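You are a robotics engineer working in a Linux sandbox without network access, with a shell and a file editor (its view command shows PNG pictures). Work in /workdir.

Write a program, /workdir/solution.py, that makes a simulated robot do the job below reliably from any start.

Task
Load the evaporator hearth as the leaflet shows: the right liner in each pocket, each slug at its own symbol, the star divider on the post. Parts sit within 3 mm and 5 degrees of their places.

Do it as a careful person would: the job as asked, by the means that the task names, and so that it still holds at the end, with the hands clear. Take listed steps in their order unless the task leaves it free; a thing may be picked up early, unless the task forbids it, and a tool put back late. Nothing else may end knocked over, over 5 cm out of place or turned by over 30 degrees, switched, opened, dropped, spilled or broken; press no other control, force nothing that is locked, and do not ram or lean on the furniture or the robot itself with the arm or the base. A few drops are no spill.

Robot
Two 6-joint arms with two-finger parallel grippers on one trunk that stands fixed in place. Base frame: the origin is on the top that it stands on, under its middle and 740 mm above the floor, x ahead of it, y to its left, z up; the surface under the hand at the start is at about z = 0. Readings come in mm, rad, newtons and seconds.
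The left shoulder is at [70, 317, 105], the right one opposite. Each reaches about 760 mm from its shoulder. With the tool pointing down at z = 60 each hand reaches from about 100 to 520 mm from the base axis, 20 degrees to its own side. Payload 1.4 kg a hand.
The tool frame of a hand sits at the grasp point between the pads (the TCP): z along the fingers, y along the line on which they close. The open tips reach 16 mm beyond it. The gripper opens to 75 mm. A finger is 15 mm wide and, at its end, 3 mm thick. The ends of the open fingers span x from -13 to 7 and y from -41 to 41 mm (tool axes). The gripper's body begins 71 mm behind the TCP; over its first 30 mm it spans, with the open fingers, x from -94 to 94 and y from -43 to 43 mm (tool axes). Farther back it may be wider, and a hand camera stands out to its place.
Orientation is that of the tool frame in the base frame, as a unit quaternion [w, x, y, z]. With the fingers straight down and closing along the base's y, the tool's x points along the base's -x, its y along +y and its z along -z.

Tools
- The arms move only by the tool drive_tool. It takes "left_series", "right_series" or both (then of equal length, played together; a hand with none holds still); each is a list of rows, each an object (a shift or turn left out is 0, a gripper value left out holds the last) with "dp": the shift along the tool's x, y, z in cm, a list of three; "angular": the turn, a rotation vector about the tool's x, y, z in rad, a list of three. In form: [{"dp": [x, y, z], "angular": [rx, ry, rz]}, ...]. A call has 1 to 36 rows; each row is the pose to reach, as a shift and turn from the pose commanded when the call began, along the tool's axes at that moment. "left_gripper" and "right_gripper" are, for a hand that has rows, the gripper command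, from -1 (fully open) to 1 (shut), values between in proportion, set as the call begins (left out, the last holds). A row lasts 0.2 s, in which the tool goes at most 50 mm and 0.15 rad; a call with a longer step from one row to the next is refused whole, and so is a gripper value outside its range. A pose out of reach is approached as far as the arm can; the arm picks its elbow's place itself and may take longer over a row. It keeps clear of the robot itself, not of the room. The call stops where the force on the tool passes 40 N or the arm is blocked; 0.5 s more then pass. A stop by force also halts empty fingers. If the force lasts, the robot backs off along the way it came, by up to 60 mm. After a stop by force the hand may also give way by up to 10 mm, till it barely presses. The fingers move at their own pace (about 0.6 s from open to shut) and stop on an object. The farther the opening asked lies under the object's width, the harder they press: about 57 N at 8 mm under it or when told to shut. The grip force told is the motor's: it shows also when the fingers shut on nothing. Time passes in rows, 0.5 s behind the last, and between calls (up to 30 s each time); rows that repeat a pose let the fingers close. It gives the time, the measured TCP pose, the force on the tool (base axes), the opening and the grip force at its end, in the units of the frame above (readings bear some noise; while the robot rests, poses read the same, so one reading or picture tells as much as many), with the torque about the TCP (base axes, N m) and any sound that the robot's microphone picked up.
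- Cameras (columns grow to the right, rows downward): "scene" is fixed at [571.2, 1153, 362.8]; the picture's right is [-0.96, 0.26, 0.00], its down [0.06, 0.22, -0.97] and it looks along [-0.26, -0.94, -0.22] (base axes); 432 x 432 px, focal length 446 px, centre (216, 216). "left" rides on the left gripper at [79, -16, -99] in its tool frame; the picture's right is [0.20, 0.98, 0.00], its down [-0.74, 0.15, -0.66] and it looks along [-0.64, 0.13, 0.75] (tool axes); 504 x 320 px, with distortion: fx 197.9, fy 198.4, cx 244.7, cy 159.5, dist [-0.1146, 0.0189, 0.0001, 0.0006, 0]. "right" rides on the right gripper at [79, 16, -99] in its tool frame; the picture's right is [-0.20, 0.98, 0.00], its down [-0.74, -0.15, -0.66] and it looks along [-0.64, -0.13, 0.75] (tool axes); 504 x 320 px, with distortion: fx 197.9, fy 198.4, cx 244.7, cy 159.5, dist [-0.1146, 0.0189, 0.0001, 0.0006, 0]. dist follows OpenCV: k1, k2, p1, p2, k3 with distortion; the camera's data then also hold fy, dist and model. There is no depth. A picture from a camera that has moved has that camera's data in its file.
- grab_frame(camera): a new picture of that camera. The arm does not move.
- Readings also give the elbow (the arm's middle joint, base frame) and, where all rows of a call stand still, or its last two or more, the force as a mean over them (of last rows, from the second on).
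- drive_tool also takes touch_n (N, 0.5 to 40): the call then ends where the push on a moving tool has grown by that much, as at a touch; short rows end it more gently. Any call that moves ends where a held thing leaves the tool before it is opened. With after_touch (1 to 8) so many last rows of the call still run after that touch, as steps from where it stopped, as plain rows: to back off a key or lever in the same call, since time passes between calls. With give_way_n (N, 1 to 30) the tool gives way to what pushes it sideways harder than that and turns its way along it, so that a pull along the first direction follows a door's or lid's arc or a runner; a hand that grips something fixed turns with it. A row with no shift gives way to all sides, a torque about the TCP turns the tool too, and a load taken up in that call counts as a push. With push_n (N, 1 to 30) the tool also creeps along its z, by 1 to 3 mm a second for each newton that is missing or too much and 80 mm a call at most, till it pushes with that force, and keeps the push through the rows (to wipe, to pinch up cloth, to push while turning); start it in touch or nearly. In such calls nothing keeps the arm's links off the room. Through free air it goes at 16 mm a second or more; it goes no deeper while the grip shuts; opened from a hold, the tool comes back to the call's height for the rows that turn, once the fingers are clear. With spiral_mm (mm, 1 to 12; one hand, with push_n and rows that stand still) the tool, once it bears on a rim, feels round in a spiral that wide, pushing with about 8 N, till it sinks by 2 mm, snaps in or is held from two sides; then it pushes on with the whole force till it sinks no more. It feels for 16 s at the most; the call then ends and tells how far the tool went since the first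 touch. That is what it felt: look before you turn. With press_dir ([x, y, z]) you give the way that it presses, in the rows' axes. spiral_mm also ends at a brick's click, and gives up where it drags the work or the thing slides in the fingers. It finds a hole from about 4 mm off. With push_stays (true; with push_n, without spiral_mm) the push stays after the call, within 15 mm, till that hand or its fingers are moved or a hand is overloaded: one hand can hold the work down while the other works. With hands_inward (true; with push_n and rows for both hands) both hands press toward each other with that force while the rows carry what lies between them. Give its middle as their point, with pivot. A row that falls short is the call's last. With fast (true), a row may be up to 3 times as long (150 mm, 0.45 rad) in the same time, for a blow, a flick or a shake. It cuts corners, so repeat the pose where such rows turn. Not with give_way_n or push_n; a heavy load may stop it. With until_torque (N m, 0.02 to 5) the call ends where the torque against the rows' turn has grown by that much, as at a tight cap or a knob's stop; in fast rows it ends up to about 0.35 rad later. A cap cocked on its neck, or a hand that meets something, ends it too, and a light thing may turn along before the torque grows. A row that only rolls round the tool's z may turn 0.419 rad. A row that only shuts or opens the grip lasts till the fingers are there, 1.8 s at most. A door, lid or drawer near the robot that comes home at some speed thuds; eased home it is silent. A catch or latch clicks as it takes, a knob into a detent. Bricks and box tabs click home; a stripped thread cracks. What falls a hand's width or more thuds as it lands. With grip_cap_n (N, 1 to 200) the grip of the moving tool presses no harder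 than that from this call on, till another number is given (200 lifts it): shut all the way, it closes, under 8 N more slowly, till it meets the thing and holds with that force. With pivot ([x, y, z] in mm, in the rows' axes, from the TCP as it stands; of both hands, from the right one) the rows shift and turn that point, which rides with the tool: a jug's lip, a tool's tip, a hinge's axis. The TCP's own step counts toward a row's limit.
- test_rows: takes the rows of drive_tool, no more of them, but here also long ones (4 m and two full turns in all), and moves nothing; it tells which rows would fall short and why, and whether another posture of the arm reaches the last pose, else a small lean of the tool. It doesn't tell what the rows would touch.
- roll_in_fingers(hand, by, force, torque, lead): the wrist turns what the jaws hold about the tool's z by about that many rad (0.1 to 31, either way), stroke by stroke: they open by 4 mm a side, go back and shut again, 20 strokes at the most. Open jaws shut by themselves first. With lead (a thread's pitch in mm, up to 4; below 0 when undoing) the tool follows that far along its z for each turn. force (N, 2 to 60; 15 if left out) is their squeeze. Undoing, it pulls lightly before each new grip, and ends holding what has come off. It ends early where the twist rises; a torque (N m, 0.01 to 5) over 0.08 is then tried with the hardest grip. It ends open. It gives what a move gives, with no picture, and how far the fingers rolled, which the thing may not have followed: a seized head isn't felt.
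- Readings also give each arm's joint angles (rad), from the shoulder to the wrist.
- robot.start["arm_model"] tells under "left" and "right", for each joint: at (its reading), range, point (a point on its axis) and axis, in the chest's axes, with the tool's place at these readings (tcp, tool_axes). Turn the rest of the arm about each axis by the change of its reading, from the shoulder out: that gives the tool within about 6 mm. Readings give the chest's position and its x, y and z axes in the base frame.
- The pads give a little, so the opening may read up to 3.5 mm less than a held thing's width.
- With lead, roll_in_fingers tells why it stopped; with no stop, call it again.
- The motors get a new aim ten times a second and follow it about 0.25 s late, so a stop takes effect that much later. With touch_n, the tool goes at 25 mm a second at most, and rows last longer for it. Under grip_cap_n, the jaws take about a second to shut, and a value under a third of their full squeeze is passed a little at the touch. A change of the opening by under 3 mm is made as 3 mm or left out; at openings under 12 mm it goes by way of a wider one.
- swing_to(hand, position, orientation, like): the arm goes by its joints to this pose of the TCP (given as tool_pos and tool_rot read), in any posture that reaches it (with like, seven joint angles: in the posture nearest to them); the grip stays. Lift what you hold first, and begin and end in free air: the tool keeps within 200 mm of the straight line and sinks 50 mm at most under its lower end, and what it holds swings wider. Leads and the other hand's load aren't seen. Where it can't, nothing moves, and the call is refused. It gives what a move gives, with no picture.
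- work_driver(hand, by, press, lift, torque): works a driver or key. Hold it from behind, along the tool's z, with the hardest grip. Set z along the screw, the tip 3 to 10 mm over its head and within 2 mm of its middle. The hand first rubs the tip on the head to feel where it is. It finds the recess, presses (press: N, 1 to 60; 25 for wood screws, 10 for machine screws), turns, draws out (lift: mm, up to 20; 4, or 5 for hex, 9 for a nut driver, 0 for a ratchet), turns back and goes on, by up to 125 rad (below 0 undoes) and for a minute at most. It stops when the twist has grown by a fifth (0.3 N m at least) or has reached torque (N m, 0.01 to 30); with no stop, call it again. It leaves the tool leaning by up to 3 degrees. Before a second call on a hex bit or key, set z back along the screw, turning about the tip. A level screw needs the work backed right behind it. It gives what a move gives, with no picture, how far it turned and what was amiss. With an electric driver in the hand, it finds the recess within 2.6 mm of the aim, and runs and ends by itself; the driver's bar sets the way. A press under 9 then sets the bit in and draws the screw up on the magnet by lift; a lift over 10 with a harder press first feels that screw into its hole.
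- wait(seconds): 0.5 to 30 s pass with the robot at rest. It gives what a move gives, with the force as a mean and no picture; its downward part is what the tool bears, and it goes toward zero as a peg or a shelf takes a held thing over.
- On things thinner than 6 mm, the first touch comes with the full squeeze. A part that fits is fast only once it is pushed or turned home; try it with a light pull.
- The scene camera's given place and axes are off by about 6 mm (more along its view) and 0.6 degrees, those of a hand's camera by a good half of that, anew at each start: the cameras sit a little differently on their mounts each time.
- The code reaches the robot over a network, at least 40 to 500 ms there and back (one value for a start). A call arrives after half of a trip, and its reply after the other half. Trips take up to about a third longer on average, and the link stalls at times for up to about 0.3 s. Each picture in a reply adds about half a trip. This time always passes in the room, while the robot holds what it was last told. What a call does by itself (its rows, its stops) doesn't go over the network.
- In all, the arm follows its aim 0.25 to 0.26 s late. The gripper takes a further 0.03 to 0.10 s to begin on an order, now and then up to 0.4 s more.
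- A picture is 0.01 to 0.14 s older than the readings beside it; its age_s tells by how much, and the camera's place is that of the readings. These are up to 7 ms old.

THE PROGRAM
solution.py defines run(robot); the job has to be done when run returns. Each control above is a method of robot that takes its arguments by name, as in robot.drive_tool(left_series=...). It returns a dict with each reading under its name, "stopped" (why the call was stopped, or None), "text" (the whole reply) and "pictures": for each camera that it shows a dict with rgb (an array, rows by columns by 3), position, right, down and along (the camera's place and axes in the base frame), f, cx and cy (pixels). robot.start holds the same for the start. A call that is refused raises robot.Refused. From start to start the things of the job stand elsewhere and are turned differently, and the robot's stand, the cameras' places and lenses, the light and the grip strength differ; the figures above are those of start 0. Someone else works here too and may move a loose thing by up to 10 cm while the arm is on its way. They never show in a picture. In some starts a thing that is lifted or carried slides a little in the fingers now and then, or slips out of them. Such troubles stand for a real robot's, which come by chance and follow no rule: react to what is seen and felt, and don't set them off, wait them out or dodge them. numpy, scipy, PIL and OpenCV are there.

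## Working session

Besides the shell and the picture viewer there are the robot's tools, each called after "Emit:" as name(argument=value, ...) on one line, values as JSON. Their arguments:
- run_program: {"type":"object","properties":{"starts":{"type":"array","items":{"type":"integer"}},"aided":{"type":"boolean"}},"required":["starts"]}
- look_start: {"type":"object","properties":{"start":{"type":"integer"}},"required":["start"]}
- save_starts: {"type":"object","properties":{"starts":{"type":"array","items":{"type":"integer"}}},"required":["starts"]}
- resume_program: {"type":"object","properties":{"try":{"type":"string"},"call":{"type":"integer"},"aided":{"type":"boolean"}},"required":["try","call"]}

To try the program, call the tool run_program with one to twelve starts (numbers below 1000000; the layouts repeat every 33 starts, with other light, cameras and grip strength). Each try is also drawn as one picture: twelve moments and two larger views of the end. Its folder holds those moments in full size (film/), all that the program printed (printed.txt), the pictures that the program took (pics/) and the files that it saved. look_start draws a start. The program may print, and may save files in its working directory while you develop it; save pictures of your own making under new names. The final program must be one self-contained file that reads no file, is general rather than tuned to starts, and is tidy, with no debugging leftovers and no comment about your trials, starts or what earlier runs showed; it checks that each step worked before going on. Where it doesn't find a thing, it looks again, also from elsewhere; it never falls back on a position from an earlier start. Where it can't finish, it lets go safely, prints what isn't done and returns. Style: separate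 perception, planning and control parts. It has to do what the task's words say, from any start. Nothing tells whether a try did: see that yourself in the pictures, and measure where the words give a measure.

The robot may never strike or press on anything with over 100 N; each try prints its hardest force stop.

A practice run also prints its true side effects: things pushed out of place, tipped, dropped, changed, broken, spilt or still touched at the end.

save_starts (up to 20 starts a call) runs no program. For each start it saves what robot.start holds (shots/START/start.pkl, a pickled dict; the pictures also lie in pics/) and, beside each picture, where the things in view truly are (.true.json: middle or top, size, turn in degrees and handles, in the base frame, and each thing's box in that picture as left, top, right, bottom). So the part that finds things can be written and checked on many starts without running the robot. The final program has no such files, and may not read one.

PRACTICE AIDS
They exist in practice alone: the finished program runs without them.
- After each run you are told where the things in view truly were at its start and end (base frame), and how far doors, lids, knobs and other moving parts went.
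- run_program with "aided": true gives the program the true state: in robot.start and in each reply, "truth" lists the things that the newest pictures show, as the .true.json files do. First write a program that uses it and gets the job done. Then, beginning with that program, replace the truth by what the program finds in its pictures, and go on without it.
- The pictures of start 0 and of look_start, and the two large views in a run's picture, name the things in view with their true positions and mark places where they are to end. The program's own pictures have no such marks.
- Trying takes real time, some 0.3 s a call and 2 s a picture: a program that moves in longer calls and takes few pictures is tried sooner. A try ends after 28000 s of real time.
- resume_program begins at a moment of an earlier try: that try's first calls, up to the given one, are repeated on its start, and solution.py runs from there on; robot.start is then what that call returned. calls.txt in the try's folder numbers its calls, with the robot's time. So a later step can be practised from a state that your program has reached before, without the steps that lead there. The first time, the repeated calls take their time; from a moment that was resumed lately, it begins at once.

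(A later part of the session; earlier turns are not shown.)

```bash
cd /workdir; wc -l src/*.py; cat src/00_head.py src/24_parts.py
```

```text
   162 src/00_head.py
   209 src/10_view.py
   103 src/15_plan_view.py
    73 src/20_hearth.py
    84 src/22_around.py
   264 src/24_parts.py
   433 src/30_plan.py
   213 src/40_arm.py
   211 src/50_scout.py
   305 src/60_job.py
  2057 total
"""Loads the evaporator hearth: six liners, six slugs and the star divider.

The arm's readings are only good to some millimetres and degrees, so every pick and every
placement is steered by the hand's camera, which sees fingers, part and target in one picture.
Lengths are in mm, angles in rad, poses are 4 x 4 matrices in the base frame.
"""

import contextlib
import functools
import itertools
from collections import Counter, defaultdict
from dataclasses import dataclass, field, replace

import cv2
import numpy as np
from scipy.spatial.transform import Rotation

# ======================================================================================
# The job and its things
# ======================================================================================

SYMBOLS = ("Au", "Ti", "Ge", "Al", "Cu", "SiO2")  # anticlockwise round the hearth
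LINERS = ("graphite", "alumina", "molybdenum")
LEAFLET_STEPS = (  # (part, its place), in the leaflet's order
    ("graphite", "Al"), ("graphite", "Ti"), ("graphite", "SiO2"),
    ("alumina", "Ge"), ("molybdenum", "Cu"), ("molybdenum", "Au"),
    ("Ge", "Ge"), ("Ti", "Ti"), ("Au", "Au"),
    ("Al", "Al"), ("Cu", "Cu"), ("SiO2", "SiO2"),
    ("divider", "post"),
)

HEARTH_RADIUS, HEARTH_TOP, PLINTH_WIDTH, PLINTH_TOP = 88.0, 56.0, 200.0, 12.0
POCKET_RING, POCKET_RADIUS, POCKET_FLOOR = 52.0, 18.5, 41.0
LABEL_INNER, LABEL_OUTER, LABEL_WIDTH = 74.5, 86.5, 24.0
POST_RADIUS, POST_TOP = 7.5, 72.0
WALL_DISTANCE = 438.0  # from the hearth's middle to the wall behind the bench
TRAY_SIZES = {"liner": (230.0, 160.0), "slug": (200.0, 140.0)}
TRAY_FLOOR, TRAY_RIM = 4.0, 12.0
LINER_BORE = 15.6
BLADE_REACH, BLADE_HEIGHT, BLADE_THICKNESS = 70.7, 18.0, 2.8
HUB_RADIUS, KNOB_RADIUS = 13.0, 10.0
LEAFLET_WIDTH, LEAFLET_DEPTH, LEAFLET_HEIGHT, LEAFLET_LEAN = 420.0, 193.0, 265.0, 0.47


@dataclass(frozen=True)
class Shape:
    """A kind of part. Its frame sits at the middle of its foot."""

    name: str
    radius: float  # where it is gripped
    height: float
    profile: tuple  # (radius, height) from the foot up
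    seat: float  # height of its foot in the loaded hearth
    mouth: float  # height that its foot has to clear on the way there
    bite: float  # how far the fingertips reach below its top
    steepest: float  # the most that the hand may lean to it when seating it


LINER = Shape("liner", 19.0, 23.0, ((14.0, 0.0), (19.0, 16.0), (19.0, 23.0)),
              seat=POCKET_FLOOR, mouth=HEARTH_TOP, bite=8.0, steepest=0.68)
SLUG = Shape("slug", 15.0, 24.0, ((10.8, 0.0), (14.8, 16.0), (14.8, 23.0), (13.8, 24.0)),
             seat=POCKET_FLOOR + 4.0, mouth=POCKET_FLOOR + LINER.height, bite=8.0, steepest=0.58)
DIVIDER = Shape("star", 12.0, 46.0, ((HUB_RADIUS, 0.0), (12.0, 46.0)),
                seat=HEARTH_TOP, mouth=POST_TOP, bite=13.0, steepest=0.42)


def shape_of(kind):
    return LINER if kind in (*LINERS, "liner") else SLUG if kind in (*SYMBOLS, "slug") else DIVIDER


class Trouble(Exception):
    """A step did not work."""


# ======================================================================================
# Geometry
# ======================================================================================

UP = np.array([0.0, 0.0, 1.0])
SIXTH = np.pi / 3


def turn(vector):
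    return cv2.Rodrigues(np.asarray(vector, float))[0]


def turn_z(angle):
    return turn(angle * UP)


def turn_vector(axes):
    return Rotation.from_matrix(axes).as_rotvec()


def frame(axes, origin):
    pose = np.eye(4)
    pose[:3, :3], pose[:3, 3] = axes, origin
    return pose


def standing(place, yaw=0.0, height=0.0):
    """The pose of an upright thing."""
    return frame(turn_z(yaw), [place[0], place[1], height])


def shifted(pose, shift):
    return frame(pose[:3, :3], pose[:3, 3] + shift)


def inverse(pose):
    return frame(pose[:3, :3].T, -pose[:3, :3].T @ pose[:3, 3])


def carry(pose, points):
    return np.asarray(points) @ pose[:3, :3].T + pose[:3, 3]


def unit(vectors):
    return vectors / (np.linalg.norm(vectors, axis=-1, keepdims=True) + 1e-12)


def direction(angle):
    return np.stack([np.cos(angle), np.sin(angle)], -1)


def wrap(angle, period=2 * np.pi):
    return (angle + period / 2) % period - period / 2


def yaw_of(pose):
    return np.arctan2(pose[1, 0] - pose[0, 1], pose[0, 0] + pose[1, 1])


def tilt_of(pose):
    return np.arccos(np.clip(pose[2, 2], -1.0, 1.0))


def upright(pose):
    return tilt_of(pose) < 0.2


def apart(one, other):
    """The distance between two poses, seen from above."""
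    return np.linalg.norm(one[:2, 3] - other[:2, 3])


def grid(reach, step, first=(1.0, 0.0, 0.0), second=(0.0, 1.0, 0.0)):
    """Shifts that fill a square spanned by two directions."""
    steps = np.arange(-round(reach / step), round(reach / step) + 1) * step
    return np.array(list(itertools.product(steps, steps))) @ np.array([first, second])


def best_of(scored):
    """Of tuples that begin with a score, the one with the highest."""
    return max(scored, key=lambda entry: entry[0])


def pocket_place(symbol):
    """The middle of a pocket in the hearth's frame."""
    return POCKET_RING * direction(SYMBOLS.index(symbol) * SIXTH)


# ======================================================================================
# Perception: liners, slugs and the divider
# ======================================================================================

LYING = 1.35  # the tilt of a liner or slug that lies on its side


@functools.cache
def body_of(shape):
    return np.vstack([ring(*section)[:, :3] for section in shape.profile])


def middle_of(shape, pose):
    return carry(pose, shape.height / 2 * UP)


def tipped(shape, middle, tilt, heading):
    """The pose of a part whose top leans toward a heading."""
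    axes = turn_z(heading) @ turn([0.0, tilt, 0.0])
    return frame(axes, middle - shape.height / 2 * axes[:, 2])


def grounded(shape, pose, floor):
    """A part's pose, raised or lowered till it touches a level floor."""
    return shifted(pose, (floor - carry(pose, body_of(shape))[:, 2].min()) * UP)


def silhouette(shape, eye):
    points = body_of(shape)
    sight = unit(shape.height / 2 * UP - eye)
    flat = (points - eye) @ np.linalg.svd(sight[None])[2][1:].T / ((points - eye) @ sight)[:, None]
    hull = points[cv2.convexHull(flat.astype(np.float32), returnPoints=False)[:, 0]]
    sides = np.roll(hull, -1, 0) - hull
    counts = np.maximum(np.linalg.norm(sides, axis=1) // 3, 1).astype(int)
    index, share = np.repeat(np.arange(len(hull)), counts), np.concatenate([np.arange(1, n + 1) / (n + 1) for n in counts])
    return np.c_[hull[index] + share[:, None] * sides[index], unit(sides[index]), np.zeros((len(index), 3))]


def cup_outline(shape, eye):
    """A liner's or a slug's edges in its own frame."""
    pieces = [silhouette(shape, eye)]
    elevation = unit(eye - shape.height / 2 * UP)[2]
    if abs(elevation) > 0.25:
        end = ring(*shape.profile[2 if elevation > 0 else 0])
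        pieces.append(end[facing(end, eye) > 0])
    if elevation > 0.4 and shape is LINER:
        pieces.append(ring(LINER_BORE, shape.height))
    return np.vstack(pieces)


def part_outline(shape, pose, eye):
    eye = carry(inverse(pose), eye)
    return moved(pose, divider_outline(eye) if shape is DIVIDER else cup_outline(shape, eye))


def cup_likeness(view, shape, pose, brim=-np.inf):
    """How clearly a liner or slug shows above a height. Its end face counts most, as a polished wall hardly shows."""
    outline = part_outline(shape, pose, view.eye)
    whole = view.clarity(outline[outline[:, 2] > brim])
    elevation = unit(view.eye - middle_of(shape, pose)) @ pose[:3, 2]
    face = view.clarity(moved(pose, ring(*shape.profile[2 if elevation > 0 else 0])))
    return max(whole, (whole + face) / 2) if abs(elevation) > 0.4 else whole


def fix_cup(view, shape, pose, slack):
    """The likeness and the pose of a liner or slug that rests near a given pose."""
    for reach in (slack, 0.0):
        outline = part_outline(shape, pose, view.eye)
        pose = shifted(pose, view.search(outline, grid(reach, 1.0))[0])
    spin = 1e-5 + 0.2 * np.sin(tilt_of(pose))
    pose = view.fit(outline, frame(np.eye(3), middle_of(shape, pose)), [3, 3, 1e-3, 1e-5, 1e-5, spin], (2, 1.5, 1.5)).motion @ pose
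    return cup_likeness(view, shape, pose), pose


def fix_fallen(view, shape, place, floor):
    """The likeness and the pose of a liner or slug that lies on its side or on its top near a place."""
    poses = [grounded(shape, tipped(shape, place, LYING, heading), floor) for heading in np.arange(18) * np.pi / 9]
    rough = [(*view.search(part_outline(shape, pose, view.eye), grid(14, 2.0)), pose) for pose in poses]
    fits = [fix_cup(view, shape, shifted(pose, shift), 2.0) for shift, _, pose in sorted(rough, key=lambda found: -found[1])[:4]]
    fits.append(fix_cup(view, shape, grounded(shape, tipped(shape, place, np.pi, 0.0), floor), 14.0))
    likeness, pose = best_of(fits)
    return likeness - 0.05, pose


def stands_out(view, shape, pose):
    """Whether the picture shows colours within a supposed part that don't go on round it."""
    middle = middle_of(shape, pose)
    plane = np.linalg.svd(unit(middle - view.eye)[None])[2][1:]
    radii = np.array([0.2, 0.45, 0.7, 1.55]) * shape.radius
    colours, seen = view.colours(middle + radii[:, None, None] * (direction(np.arange(96) * np.pi / 48) @ plane))
    within, around = colours[:3][seen[:3]], colours[3][seen[3]]
    return seen.any(1).all() and np.percentile(np.linalg.norm(within[:, None] - around, axis=2).min(1), 75) > 0.055


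def spot_cups(view, shape, middle, reach, floor_at, fallen):
    """The poses of the liners or slugs that stand round a place, and of the fallen ones if asked; the clearest first."""
    chart = Chart(view, middle, floor_at(middle) + shape.height, reach + 25, 1.5)
    scores = chart.match(ring(shape.radius, 0.0, count=96)) * (np.linalg.norm(chart.places[..., :2] - middle, axis=2) < reach)
    peaks = (scores == cv2.dilate(scores, np.ones((15, 15)))) & (scores > 0.33)
    fits = []
    for place in chart.places[peaks][np.argsort(-scores[peaks])[:24]]:
        fits.append(fix_cup(view, shape, standing(place, 0.0, floor_at(place)), 8.0))
        if fallen and all(likeness < 0.6 or apart(pose, standing(place)) > 1.8 * shape.radius for likeness, pose in fits):
            fits.append(fix_fallen(view, shape, place + 10 * unit(place - view.eye), floor_at(place)))
    found = []
    for likeness, pose in sorted(fits, key=lambda fit: -fit[0]):
        distances = [np.linalg.norm(middle_of(shape, pose) - middle_of(shape, other)) for other in found]
        clear = likeness > 0.35 if upright(pose) else likeness > 0.29 and stands_out(view, shape, pose)
        if clear and min(distances, default=np.inf) > 1.7 * shape.radius:
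            found.append(pose)
    return found


def stamp_likeness(view, top, symbol):
    """How much the dark print on a slug's top looks like a symbol, whichever way it is turned."""
    best = -1.0
    for yaw in np.arange(36) * np.pi / 18:
        colours, _, places = view.plan(top @ standing((0, 0), yaw), (11.0, 7.5), TEXT_STEP)
        ink = 1 - colours.mean(2)
        ink[np.linalg.norm(places - top[:3, 3], axis=2) > 11] = np.percentile(ink, 25)
        sign = lettering(symbol, (18.5, 11.5), (ink.shape[0] - 6, ink.shape[1] - 6))
        best = max(best, cv2.matchTemplate(ink, sign, cv2.TM_CCOEFF_NORMED).max())
    return best


def kind_of(view, shape, pose):
    """Which liner or slug stands at a pose; None if it is none of them or not in full sight."""
    top = pose @ standing((0, 0), 0.0, shape.height)
    radii = (17.3, 11.5) if shape is LINER else (11.5, 4.0)
    (outer, inner), seen = view.colours(np.array([carry(top, ring(radius, 0.0)[:, :3]) for radius in radii]))
    if seen.mean(1).min() < 0.4 or tilt_of(pose) > 1:
        return None
    face, inner = np.median(outer[seen[0]], axis=0), inner[seen[1]]
    if shape is LINER:
        if warmth(face) > 0.25:
            return None
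        if face.mean() < 0.42:
            return "graphite"
        return "alumina" if np.median(warmth(inner)) > warmth(face) + 0.012 else "molybdenum"
    if warmth(face) > 0.08:
        return "Au" if face[1] - face[2] > 0.58 * (face[0] - face[2]) else "Cu"
    if seen.mean() < 0.95:
        return None
    if np.percentile(inner.mean(1), 85) > 1.25 * face.mean():
        return "Ge" if face.mean() < 0.22 else "Ti"
    if face.mean() < 0.3:
        return None
    return "Al" if stamp_likeness(view, top, "Al") > stamp_likeness(view, top, "SiO2") + 0.12 else "SiO2"


def blade_tops():
    half = BLADE_THICKNESS / 2
    corners = np.c_[[[HUB_RADIUS + 3, -half], [BLADE_REACH, -half], [BLADE_REACH, half], [HUB_RADIUS + 3, half]], [BLADE_HEIGHT] * 4]
    top = np.vstack([stroke(start, end, count, BRIGHT) for start, end, count in zip(corners, corners[1:], (12, 3, 12))])
    return np.vstack([moved(standing((0, 0), index * SIXTH), top) for index in range(6)])


def divider_outline(eye):
    """The divider's edges in its own frame: the bright tops of blades and knob, and the blades' dark ends."""
    pieces = [blade_tops(), ring(KNOB_RADIUS, DIVIDER.height, BRIGHT, count=24)]
    for x, y in direction(np.arange(6) * SIXTH):
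        side = np.dot(unit(eye[:2] - BLADE_REACH * np.array([x, y])), (-y, x))
        ends = [(BLADE_REACH * x, BLADE_REACH * y, z) for z in (0.0, BLADE_HEIGHT)]
        if abs(side) > 0.4:
            pieces.append(stroke(*ends[::-int(np.sign(side))], 5, -BRIGHT))
    return unhidden(np.vstack(pieces), eye, [(0.0, 0.0, DIVIDER.radius, DIVIDER.height)])


def spot_divider(view, middle, reach, floor, away=()):
    """The score and the pose of the best six-pointed star in a picture, away from some places (x, y, radius)."""
    chart = Chart(view, middle, floor + BLADE_HEIGHT, reach, 2.5)
    bonus = -sum(np.linalg.norm(chart.places[..., :2] - (x, y), axis=2) < radius for x, y, radius in away)
    score, rough = chart.best(blade_tops(), np.arange(15) * SIXTH / 15, bonus)
    rough = shifted(rough, floor * UP)
    outline = divider_outline(carry(inverse(rough), view.eye))
    sight = np.r_[unit(rough[:2, 3] - view.eye[:2]), 0.0]
    shifts = grid(24, 2.0, sight, 0.3 * np.cross(UP, sight))
    turned = [rough @ standing((0, 0), yaw) for yaw in np.linspace(-0.07, 0.07, 5)]
    (shift, _), pose = max(((view.search(moved(pose, outline), shifts), pose) for pose in turned), key=lambda found: found[0][1])
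    return score, shifted(pose, shift)


def fix_divider(arm, view, pose, slack):
    """The exact pose of the divider within slack of a given pose; None if it isn't there."""
    floor = pose[2, 3]
    if slack > 10:
        rough = spot_divider(view, pose[:2, 3], slack, floor)[1]
        pose = rough @ standing((0, 0), SIXTH * np.round(yaw_of(inverse(rough) @ pose) / SIXTH))
    outline = moved(standing((0, 0), 0.0, floor), divider_outline(carry(inverse(pose), view.eye)))
    pose = level(arm, view, shifted(pose, -floor * UP), outline, min(slack, 12.0))
    return None if pose is None else shifted(pose, floor * UP)


def fix_held(view, shape, tool, pose):
    """The pose of a part between the fingers, where it may have slid or swung; None if it isn't seen."""
    def pivot(pose):
        return frame(tool[:3, :3], carry(pose, (shape.height - shape.bite / 2) * UP))

    def match(swing, twist, slides):
        swung = pivot(gripped) @ frame(turn([0, swing, 0]), 0) @ inverse(pivot(gripped)) @ gripped @ standing((0, 0), twist)
        shift, score = view.search(part_outline(shape, swung, view.eye), np.outer(slides, UP))
        return score - 0.15 * abs(swing), shifted(swung, shift)

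    gripped = pose
    twists = np.linspace(-0.15, 0.15, 11) if shape is DIVIDER else [0.0]
    score, _ = match(0.0, 0.0, [-0.5, 0.0, 0.5])
    fix_held.s = [score]
    for margin, swings in ((0.04, [0.0]), (0.1, np.arange(-0.48, 0.49, 0.06))):
        other = best_of(match(swing, twist, np.arange(-9, 5, 0.25)) for swing, twist in itertools.product(swings, twists))
        fix_held.s.append(other[0])
        if other[0] > score + margin:
            score, pose = other
    if shape is DIVIDER:
        pose = view.fit(part_outline(shape, pose, view.eye), pivot(pose), [1, 1, 1, 0.02, 0.04, 0.03]).motion @ pose
    return pose if score > 0.25 else None


def seating(view, kind, seat):
    """How well a part shows at exactly the pose of its seat (0.9 at best)."""
    shape = shape_of(kind)
    outline = moved(seat, ring(15.2, 23.0)) if shape is SLUG else part_outline(shape, seat, view.eye)
    outline = outline[outline[:, 2] > (HEARTH_TOP + 2 if shape is LINER else SLUG.mouth)]
    if shape is LINER:
        mouth = ring(POCKET_RADIUS, HEARTH_TOP, centre=seat[:2, 3])
        outline = np.vstack([outline, mouth[facing(mouth, view.eye) > 0]])
    fit = view.fit(outline, seat, [0.2, 0.2, 0.01, 1e-5, 1e-5, 0.01], (3, 2, 1.5, 1.5))
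    return (fit.quality + view.search(moved(fit.motion, outline), grid(1.0, 0.5))[1]) / 2


def is_seated(views, kind, seat):
    if kind in SYMBOLS and all(kind_of(view, SLUG, seat) != kind for view in views):
        return False
    scores = sorted(seating(view, kind, seat) for view in views)
    P("    seating", kind, np.round(scores, 2).tolist())
    return scores[-1] > 0.66 or (len(scores) > 1 and scores[-2] > 0.6)


def find_astray(views, kind, seats, expected):
    """From several views in the hearth's frame: the pose of a liner or slug in one of some seats, cocked or on top.

    As an empty liner looks much like a full one, only the expected seats count without a clear sight of the part.
    """
    shape = shape_of(kind)
    poses = [*expected, *(seat for seat in seats if is_seated(views, kind, seat)),
             *spot_cups(views[-1], shape, np.zeros(2), HEARTH_RADIUS, lambda _: shape.mouth, True)]
    for seat, tilt, heading in itertools.product(seats, (0.35, 0.52, 0.65), np.arange(20) * np.pi / 10):
        poses.append(tipped(shape, middle_of(shape, seat) + (12 if shape is LINER else 18) * tilt * UP, tilt, heading))
    fits = [(np.median([cup_likeness(view, shape, pose, shape.mouth) for view in views]) + 0.05 * (index < len(expected)), pose)
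            for index, pose in enumerate(poses)]
    for likeness, pose in sorted(fits, key=lambda fit: -fit[0])[:60]:
        if likeness > 0.25 and (tilt_of(pose) > 1 or any(kind_of(view, shape, pose) == kind for view in views)):
            P("    astray", round(likeness, 2), middle_of(shape, pose), round(tilt_of(pose), 2))
            return pose
    return None


def hide_part(view, shape, pose):
    view.hide(carry(pose, body_of(shape)), 3)
    if shape is DIVIDER:
        blade = list(itertools.product((0, BLADE_REACH), (-1.5, 1.5), (0, BLADE_HEIGHT)))
        for index in range(6):
            view.hide(carry(pose @ standing((0, 0), index * SIXTH), blade), 3)
```

```bash
cd /workdir; cat src/50_scout.py src/60_job.py
```

```text
# ======================================================================================
# Control: looking
# ======================================================================================

ASIDES = (0.0, 0.6, -0.6)  # rolls of the hand that give a look from elsewhere
SCAN_REACH = 220.0


class Scout:
    """Takes one arm's camera about and keeps what is known of the bench up to date."""

    def __init__(self, arm, bench):
        self.arm, self.bench = arm, bench
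        self.parked = False
        self.sweeps = 0

    def travel(self, goal):
        arm = self.arm
        if self.parked:
            self.draw_in(over_foot(arm, 0.0, 190, 200, 0.4))
        arm.recall(goal)
        path = plan_path(arm, self.bench, goal)
        if path is None:
            raise Trouble(f"the {arm.hand} arm has no free way")
        arm.follow(path, FAST)
        if stride(arm.pose, goal) > 25:
            raise Trouble(f"the {arm.hand} arm was held up on its way")

    def draw_in(self, goal):
        """Goes up and then close round the arm's foot, where nothing stands, to a pose there."""
        arm = self.arm
        poses = [shifted(arm.pose, max(0.0, TRAVEL_HEIGHT - arm.pose[2, 3]) * UP),
                 over_foot(arm, arm.chain.bearing(arm.pose[:3, 3]), 190, goal[2, 3], 0.4), goal]
        self.parked = False
        arm.follow([joints for joints in map(arm.joints_for, poses) if joints is not None], FAST)

    def park(self):
        if not self.parked:
            self.draw_in(parking_pose(self.arm))
            self.parked = True

    def look_at(self, target, distance, aside=0.0):
        pose = plan_view(self.arm, self.bench, target, distance, aside)
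        if pose is None:
            raise Trouble(f"the {self.arm.hand} camera can't be brought over {np.round(target[:2])}")
        self.travel(pose)
        if not self.arm.load:
            self.arm.grip(FULL_OPENING, 1)
        return self.arm.view()

    def survey(self):
        """Looks over the whole bench, each time from another height, for what isn't known yet."""
        arm, bench = self.arm, self.bench
        height, offset = ((220, 0.0), (260, 0.3), (200, -0.25))[self.sweeps % 3]
        arm.grip(FULL_OPENING, 1)
        shots = []
        for bearing in (0.8, 0.2, -0.4, -1.05):
            self.draw_in(over_foot(arm, arm.side * (bearing + offset), 185, height, 0.36))
            shots.append((arm.picture(), arm.read_pose))
        self.sweeps += 1
        if not arm.lessons:
            arm.calibrate([picture for picture, _ in shots])
        middle = arm.chain.foot + (250, -100 * arm.side)
        hearth = bench.hearth
        if hearth is None:
            score, hearth, shot = best_of((*spot_hearth(arm.view(*shot), middle, 420), shot) for shot in shots)
            hearth = fix_hearth(arm, arm.view(*shot), hearth, (), 25.0) if score > 0.1 else None
            if hearth is None:
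                raise Trouble("the hearth isn't in sight")
        views = [arm.view(*shot) for shot in shots]
        if bench.leaflet is None:
            bench.leaflet = find_leaflet(views, hearth)
        for name in TRAY_SIZES:
            if name not in bench.holders:
                others = [bench.holders[other] for other in TRAY_SIZES if other in bench.holders]
                score, tray = best_of(spot_tray(view, name, middle, 460, others) for view in views)
                P("    tray", name, round(score, 2), tray[:2, 3])
                if score > 0.3:
                    bench.holders[name] = tray
        if bench.wanted(DIVIDER) != bench.stock(DIVIDER):
            away = [(*hearth[:2, 3], 150), (0, 0, 120), (*arm.chain.foot * (1, -1), 120)]
            away += [(*holder[:2, 3], 110) for holder in bench.holders.values()]
            for view in views:
                hide_leaflet(view, bench.leaflet)
            stars = sorted((spot_divider(view, middle, 560, 0.0, away) for view in views), key=lambda found: found[0])
            P("    star", [(round(float(score), 2), *pose[:2, 3].astype(int).tolist()) for score, pose in stars])
            bench.hints[DIVIDER] = [pose[:2, 3] for score, pose in stars if score > 0.4]
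            bench.note(DIVIDER, [Part(DIVIDER.name, standing(place)) for place in bench.hints[DIVIDER][-1:]])
        if bench.hearth is None:
            self.read_hearth(hearth)

    def read_hearth(self, rough):
        """Learns the hearth's exact pose and which pocket bears which symbol."""
        for aside in ASIDES:
            view = self.look_at(carry(rough, HEARTH_TOP * UP), 230, aside)
            hearth = fix_hearth(self.arm, view, rough, (), 25.0)
            hearth = None if hearth is None else read_labels(view, hearth)
            if hearth is not None:
                self.bench.holders["hearth"] = hearth
                return
        raise Trouble("the hearth's labels can't be read")

    def fix(self, view, holder, slack):
        """Finds the hearth or a tray again in a picture; tells whether it is there."""
        bench = self.bench
        if holder == "hearth":
            pose = fix_hearth(self.arm, view, bench.hearth, bench.loaded, slack)
        else:
            drums = [(*bench.hearth[:2, 3], HEARTH_RADIUS + 10, HEARTH_TOP), *(part.drum for part in bench.loose)]
            pose = fix_tray(self.arm, view, holder, bench.holders[holder], drums, slack)
        if pose is not None:
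            bench.shift(holder, pose)
        return pose is not None

    def scan(self, shape, place, distance, aside):
        """Looks down on a place and notes the parts of one shape that are in sight."""
        arm, bench = self.arm, self.bench
        view = self.look_at(np.r_[place, 20.0], distance, aside)
        holder = bench.holder_near(place)
        outside = bench.outside(holder, place)
        if outside < 100 and not self.fix(view, holder, 35.0) and holder == shape.name and outside < 0:
            del bench.holders[holder]
            raise Trouble(f"the {holder} tray isn't where it was")
        if shape is DIVIDER:
            pose = fix_divider(arm, view, standing(place, 0.0, bench.floor_at(place)), 200.0)
            bench.note(shape, [] if pose is None else [Part("divider", pose)])
        else:
            self.note_cups(view, shape, place)

    def note_cups(self, view, shape, place):
        """Notes the liners or slugs that a picture shows round a place; fallen ones too where the stock isn't right."""
        bench = self.bench
        hide_hearth(view, bench.hearth)
        hide_leaflet(view, bench.leaflet)

        def spot(fallen):
            poses = spot_cups(view, shape, place, SCAN_REACH, lambda spot: min(bench.floor_at(spot), TRAY_FLOOR), fallen)
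            return list(filter(bench.has_room_for, (Part(kind_of(view, shape, pose) or shape.name, pose) for pose in poses)))

        def in_sight(part):
            return np.linalg.norm(part.place - place) < 0.7 * SCAN_REACH and view.colours(carry(part.pose, body_of(shape))[None])[1].all()

        unseen = [part for part in bench.loose if part.shape is shape and not in_sight(part)]
        bench.note(shape, sorted(spot(False) + unseen, key=lambda part: not part.known))
        if bench.stock(shape) != bench.wanted(shape):
            surplus = bench.stock(shape) - bench.wanted(shape)
            sure = [part for part in bench.loose if part.shape is shape and part.known and part.kind not in surplus]
            bench.note(shape, sure + spot(True))
        P("    stock", [(part.kind, *part.place.astype(int).tolist(), *([] if upright(part.pose) else ["FALLEN"])) for part in bench.loose if part.shape is shape], "" if bench.stock(shape) == bench.wanted(shape) else "ODD")

    def locate(self, part, slack):
        """Takes a close look at a part and updates its pose; tells whether it is there."""
        view, bench, shape = self.arm.view(), self.bench, part.shape
        if shape is DIVIDER:
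            pose = fix_divider(self.arm, view, part.pose, 200.0 if slack > 10 else slack)
            part.pose = part.pose if pose is None else pose
            return pose is not None
        holder = bench.holder_near(part.place)
        if not self.fix(view, holder, slack) and bench.outside(holder, part.place) < 0:
            return False
        if bench.by_hearth(part):
            hide_hearth(view, bench.hearth)
            if bench.on_hearth(part) or view.colours(carry(part.pose, body_of(shape))[None])[1].mean() < 0.6:
                return True
        fits = [fix_cup(view, shape, part.pose, slack / 2)]
        if slack > 10 and (shape in bench.upset or not upright(part.pose)):
            floor = bench.floor_at(part.place)
            fits += [fix_cup(view, shape, standing(part.place, 0.0, floor), slack), fix_fallen(view, shape, middle_of(shape, part.pose), floor)]
        likeness, pose = next(fit for fit in fits if fit[0] > best_of(fits)[0] - 0.04)
        P("    cup", [round(float(fit[0]), 2) for fit in fits], (pose - part.pose)[:2, 3], round(tilt_of(pose), 2))
        if likeness < (0.33 if slack > 10 and upright(pose) else 0.23):
            return False
        part.pose = pose
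        return True

    def locate_seat(self, seat, slack):
        """Takes a close look at the held part and at the place where it is to go."""
        arm, load = self.arm, self.arm.load
        view = arm.view()
        pose = fix_held(view, load.shape, arm.pose, arm.pose @ load.pose)
        if not arm.holds(load.shape, seat.holder != "hearth") or (pose is None and seat.holder == "hearth"):
            raise Trouble(f"the {load.kind} isn't in the fingers as it was")
        if pose is not None:
            load.pose = inverse(arm.pose) @ pose
        hide_part(view, load.shape, arm.pose @ load.pose)
        if not self.fix(view, seat.holder, slack):
            raise Trouble(f"the place for the {load.kind} isn't seen")

    def inspect(self, steps):
        """From over the hearth, looks whether the parts of some steps sit in their places, else whether they lie on it."""
        bench = self.bench
        views, doubtful, believed = [], steps, bench.loaded
        for aside in (None, *ASIDES[::-1]):
            if doubtful:
                target = carry(bench.hearth, [*(0.7 * final_seat(*doubtful[0]).pose[:2, 3]), HEARTH_TOP])
                view = self.arm.view() if aside is None else self.look_at(target, 180, aside)
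                if self.fix(view, "hearth", 6.0 if aside is None else 20.0):
                    view.pose = inverse(bench.hearth) @ view.pose
                    views.append(view)
                    doubtful = [step for step in doubtful if not is_seated(views, step[0], final_seat(*step).pose)]
        bench.loaded = [step for step in LEAFLET_STEPS if step in believed + steps and step not in doubtful]
        for step in doubtful:
            kind, shape, own = step[0], shape_of(step[0]), final_seat(*step).pose
            seats = [own, *(final_seat(*other).pose for other in bench.pending() if shape_of(other[0]) is shape and other not in doubtful)]
            pose = find_astray(views, kind, seats, [own] if step in believed else []) if views and shape is not DIVIDER else None
            if pose is own:
                bench.loaded.append(step)
            elif pose is not None:
                bench.loose.append(Part(kind, bench.hearth @ pose))


# ======================================================================================
# Control: handling
# ======================================================================================

GRIP_FORCE = 30.0
CORRIDOR = 1.6  # a part is lowered into its place only while it is this near to its axis


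class Handler(Scout):
    """Picks parts up and sets them down with one arm, steered by its camera."""

    def pick(self, part, grasp):
        arm, bench, shape = self.arm, self.bench, part.shape

        def goal(height):
            return shifted(part.pose @ grasp, height * UP)

        def require(fine, complaint):
            if not fine:
                bench.forget(part)
                raise Trouble(complaint)

        self.travel(goal(HOVER))
        arm.grip(plan_opening(bench, part), 1)
        require(self.locate(part, 20.0), f"the {part.kind} isn't where it was")
        if apart(arm.pose, goal(HOVER)) > 25 or stride(arm.pose, goal(HOVER)) > 100:
            raise Trouble(f"the {part.kind} stands otherwise than thought")
        arm.line(goal(shape.bite + 9), SLOW)
        require(self.locate(part, 6.0), f"the {part.kind} isn't where it was")
        arm.settle(goal(shape.bite + 9), 3.0)
        arm.line(goal(0.0), SLOW, 1)
        require(arm.pose[2, 3] < goal(6.5)[2, 3], f"the fingers don't get down round the {part.kind}")
        arm.settle(goal(0.0), 1.5)
        arm.grip(0.0, 6, grip_cap_n=GRIP_FORCE)
        require(arm.holds(shape, part in bench.astray(shape)), f"the fingers closed to {arm.opening:.0f} mm on the {part.kind}")
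        if not arm.holds(shape):
            part.pose = tipped(shape, middle_of(shape, part.pose), np.pi / 2, np.arctan2(arm.pose[1, 1], arm.pose[0, 1]))
        if bench.by_hearth(part) or not arm.holds(shape) or not self.locate(part, 6.0):
            part.pose = shifted(part.pose, -carry(inverse(arm.pose), middle_of(shape, part.pose))[1] * arm.pose[:3, 1])
        bench.loose.remove(part)
        arm.load = Part(part.kind, inverse(arm.pose) @ part.pose)
        arm.line(shifted(arm.pose, 30 * UP), 2 * SLOW, 0)

    def place(self, seat):
        arm, bench, load = self.arm, self.bench, self.arm.load
        rest, _ = plan_release(arm, bench, load.shape, load.pose, seat)
        if rest is None:
            raise Trouble(f"the {load.kind} can't be set down as it is held")

        def goal(height):
            return shifted(bench.pose_of(seat) @ rest, height * UP) @ inverse(load.pose)

        self.travel(goal(HOVER))
        self.locate_seat(seat, 20.0)
        arm.line(goal(seat.depth + 8), SLOW)
        self.locate_seat(seat, 6.0)
        drop = 1.0
        if seat.holder == "hearth":
            self.thread(goal, seat.depth, 3.5)
            self.locate_seat(seat, 6.0)
            self.thread(goal, seat.depth, -3.0)
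            tips = carry(goal(0.0), [[7, 0, 16], [-8, 0, 16]])[:, 2].min()
            drop += max(0.0, load.shape.mouth - tips)
        arm.line(goal(drop), CREEP if load.shape is DIVIDER else 2 * CREEP)
        P("    release", load.kind, ((arm.pose @ arm.load.pose) - bench.pose_of(seat))[:3, 3].round(1), round(drop, 1))
        if seat.holder != "hearth" and arm.pose[2, 3] > goal(drop + 15)[2, 3] and load.shape is not DIVIDER:
            bench.loose.append(Part(load.shape.name, bench.pose_of(seat)))
            raise Trouble(f"something stands where the {load.kind} was to go")
        if seat.holder == "hearth" and arm.pose[2, 3] > goal(drop + 4.5)[2, 3]:
            raise Trouble(f"the {load.kind} doesn't go down into its place")
        arm.load = None
        arm.grip(2 * load.shape.radius + NARROW_GAPE)
        self.lift(arm.pose[2, 3] + 35)

    def thread(self, goal, mouth, until):
        """Lowers the held part in short steps, keeping it on its place's axis, to a height over that place's mouth.

        Where the part catches on the mouth, it is raised again, as it can't be steered while it rests there.
        """
        arm = self.arm
        heights = [np.inf] * 3
        for _ in range(20):
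            miss = ((arm.pose - goal(mouth)) @ arm.load.pose)[:3, 3]
            aside, height = np.linalg.norm(miss[:2]), miss[2]
            P("    step", round(aside, 1), round(height, 1))
            if height < until and (aside < CORRIDOR or height < -3):
                return
            if heights[-3] - 1.0 < height < 3.0:
                heights, target = [np.inf] * 3, 5.0
            else:
                heights.append(height)
                target = height - (3.0 if aside < CORRIDOR else 0.5)
            arm.nudge(goal(mouth + (max(target, 2.0) if aside > 2 * CORRIDOR else target)))
        raise Trouble(f"the {arm.load.kind} doesn't enter its place")

    def lift(self, height):
        """Raises the hand, as straight as its reach allows, and goes on where it is stopped."""
        arm = self.arm
        for inward in (0.0, 0.0, 0.0, 0.4, 0.4, 1.0, -0.5):
            if arm.pose[2, 3] < height - 8:
                way = np.r_[inward * unit(arm.chain.foot - arm.pose[:2, 3]), 1.0]
                with contextlib.suppress(Trouble):
                    arm.line(shifted(arm.pose, min(height - arm.pose[2, 3], 40) * way), SLOW)

    def back_off(self):
        """After a trouble: lets go of what isn't truly held and rises into free air."""
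        arm = self.arm
        if arm.load and not arm.holds(arm.load.shape, anyhow=True):
            self.bench.miss(arm.load.shape, arm.pose[:2, 3])
            arm.load = None
        if not arm.load:
            with contextlib.suppress(Trouble):
                arm.grip(arm.opening + NARROW_GAPE)
        self.lift(TRAVEL_HEIGHT)
        with contextlib.suppress(Trouble):
            arm.reset(arm.joints)

    def let_go(self):
        """Lowers what the hand holds onto whatever lies under it, and opens."""
        arm = self.arm
        body = carry(arm.pose @ arm.load.pose, body_of(arm.load.shape))
        floor = self.bench.floor_at(body.mean(0))
        with contextlib.suppress(Trouble):
            arm.line(shifted(arm.pose, ((POST_TOP if floor == HEARTH_TOP else floor) - body[:, 2].min()) * UP), SLOW)
        self.bench.miss(arm.load.shape, body.mean(0)[:2])
        arm.load = None
        self.back_off()


# ======================================================================================
# Control: the job
# ======================================================================================

ATTEMPTS, LOOKS = 16, 10  # for one step; for one search


class Job:
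    """Works through the leaflet with the left arm; the right one fetches what stands too far from it."""

    def __init__(self, robot):
        self.bench = Bench()
        arms = Arm(robot, "left"), Arm(robot, "right")
        for arm, other in (arms, arms[::-1]):
            arm.neighbour = np.vstack(other.chain.balls(other.joints_for(parking_pose(other)), FULL_OPENING))
        self.left, self.right = (Handler(arm, self.bench) for arm in arms)
        self.active = self.right
        self.looks = 0  # taken in search of parts since the last step was done

    @contextlib.contextmanager
    def attempt(self):
        try:
            yield
        except Trouble as trouble:
            print(f"Trouble: {trouble}")
            self.active.back_off()

    def use(self, handler):
        """Only one arm is away from its parking place at a time."""
        if handler is not self.active:
            self.active.park()
            self.active = handler
            handler.arm.reset(handler.arm.joints)
        if not handler.sweeps:
            handler.survey()
        return handler

    def nearer(self, place):
        left, right = (np.linalg.norm(place - handler.arm.chain.foot) for handler in (self.left, self.right))
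        return self.right if left > max(620, right) else self.left

    def survey(self, handler):
        sweeps = handler.sweeps
        if self.use(handler).sweeps == sweeps:
            handler.survey()

    def look_for(self, shape):
        """Takes one more look for the parts of a shape, each time from elsewhere."""
        bench, count = self.bench, self.looks
        self.looks += 1
        tray = LINER.name if shape is LINER else SLUG.name
        anew = not bench.hints[shape] or tray not in bench.holders
        if tray not in bench.holders or (anew and shape is DIVIDER):
            bench.hints[shape].clear()
            self.survey(min(self.right, self.left, key=lambda handler: handler.sweeps))
        if tray not in bench.holders:
            raise Trouble(f"the {tray} tray isn't in sight")
        if anew:
            bench.hints[shape][:0] = plan_search(bench, tray)[::-1]
            bench.dead_ends.clear()
        place = bench.hints[shape].pop()
        handler = self.use(self.nearer(place))
        handler.scan(shape, place, (290, 230, 350)[count // 4 % 3], ASIDES[count % 3])
        missing = bench.wanted(shape) - bench.stock(shape)
        if missing and shape in bench.upset and bench.outside("hearth", place) < 0 and not bench.astray(shape):
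            handler.inspect([next(step for step in bench.pending() if step[0] == kind) for kind in missing] + bench.on_top())

    def take_stock(self, shape):
        """Looks for the parts of a shape until all are found, or all but one that lies astray."""
        bench = self.bench
        for count in range(LOOKS):
            missing = (bench.wanted(shape) - bench.stock(shape)).total()
            if bench.stock(shape) == bench.wanted(shape) or (bench.astray(shape) and (missing < 2 or count > 2)):
                return
            with self.attempt():
                self.look_for(shape)

    def choose(self, kind):
        """The part to handle next: the nearest of a kind, or first one that lies astray."""
        bench, shape = self.bench, shape_of(kind)
        astray = [part for part in bench.astray(shape) if part.known or bench.stock(shape) != bench.wanted(shape)]
        if astray:
            return astray[0]
        if not 0 < bench.stock(shape)[kind] <= bench.wanted(shape)[kind]:
            raise Trouble(f"the {kind} isn't found")
        return min((part for part in bench.loose if part.kind == kind),
                   key=lambda part: np.linalg.norm(part.place - self.left.arm.chain.foot))

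    def relay(self, part):
        """Stands a part on a free spot in a tray, where the left hand gets a good grasp of it."""
        bench = self.bench
        seats = [seat for seat in plan_rests(self.left.arm, bench, part)
                 if apart(bench.pose_of(seat), part.pose) > 30 or not upright(part.pose)]
        handlers = [self.left] if bench.on_hearth(part) else [self.left, self.right]
        handler, _ = cheapest([(np.linalg.norm(part.place - handler.arm.chain.foot) / 100, handler) for handler in handlers],
                              lambda handler: plan_grasp(handler.arm, bench, part, seats)[1])
        if handler is self.right:
            self.use(handler).fix(handler.look_at(bench.pose_of(seats[0])[:3, 3], 290), seats[0].holder, 45.0)
            handler.scan(part.shape, part.place, 260, 0.0)
            part = min(bench.loose, key=lambda other: apart(other.pose, part.pose), default=part)
        if part not in bench.loose:
            raise Trouble(f"the {part.kind} isn't where it was")
        grasp = handler and plan_grasp(handler.arm, bench, part, seats)[0]
        if grasp is None:
            bench.forget(part)
            raise Trouble(f"neither hand can take the {part.kind}")
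        self.use(handler).pick(part, grasp)
        self.put_aside()

    def put_aside(self):
        bench, arm, load = self.bench, self.active.arm, self.active.arm.load

        def cost(seat):
            rest, effort = plan_release(arm, bench, load.shape, load.pose, seat)
            free = rest is not None and plan_path(arm, bench, shifted(bench.pose_of(seat) @ rest, HOVER * UP) @ inverse(load.pose))
            return effort if free else np.inf

        seats = plan_rests(self.left.arm, bench, load)
        seat, _ = cheapest([((seat.holder != load.shape.name) + apart(bench.pose_of(seat), arm.pose) / 200, seat) for seat in seats], cost)
        if seat is None:
            if bench.floor_at(arm.pose[:2, 3]) == 0:
                self.active.let_go()
            raise Trouble(f"there is no room to put the {load.kind} down")
        bench.miss(load.shape, bench.pose_of(seat)[:2, 3])
        self.active.place(seat)

    def work_on(self, step):
        """Does a step of the leaflet, or what has to be done before it."""
        bench, left, seat, shape = self.bench, self.left, final_seat(*step), shape_of(step[0])
        if bench.hearth is None:
            self.survey(left)
        if self.active.arm.load:
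            self.put_aside()
        self.take_stock(shape)
        if bench.pending()[:1] != [step]:
            return
        part = self.choose(step[0])
        grasp = None if part in bench.astray(shape) else plan_grasp(left.arm, bench, part, [seat])[0]
        if grasp is None:
            self.relay(part)
            return
        self.use(left).pick(part, grasp)
        left.place(seat)
        bench.loaded.append(step)
        left.inspect([step] if bench.wanted(shape) or shape is DIVIDER else bench.on_top())
        if step not in bench.loaded:
            bench.miss(shape, bench.pose_of(seat)[:2, 3])
            raise Trouble(f"the {part.kind} doesn't sit in its place")
        self.looks = 0
        bench.hints[shape].clear()
        bench.dead_ends.clear()
        bench.upset.discard(shape)

    def run(self):
        bench, tries = self.bench, Counter()
        with self.attempt():
            self.active.arm.reset(self.active.arm.joints)
        while bench.pending() and tries[bench.pending()[0]] < ATTEMPTS:
            step = bench.pending()[0]
            tries[step] += 1
            with self.attempt():
                self.work_on(step)
        if self.active.arm.load:
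            with self.attempt():
                self.put_aside()
        if self.active.arm.load:
            self.active.let_go()
        for _ in range(2):
            with self.attempt():
                self.active.park()
        undone = ", ".join(f"{kind} at {place}" for kind, place in bench.pending())
        print(f"Not done: {undone}." if undone else "The hearth is loaded.")


def run(robot):
    Job(robot).run()
```

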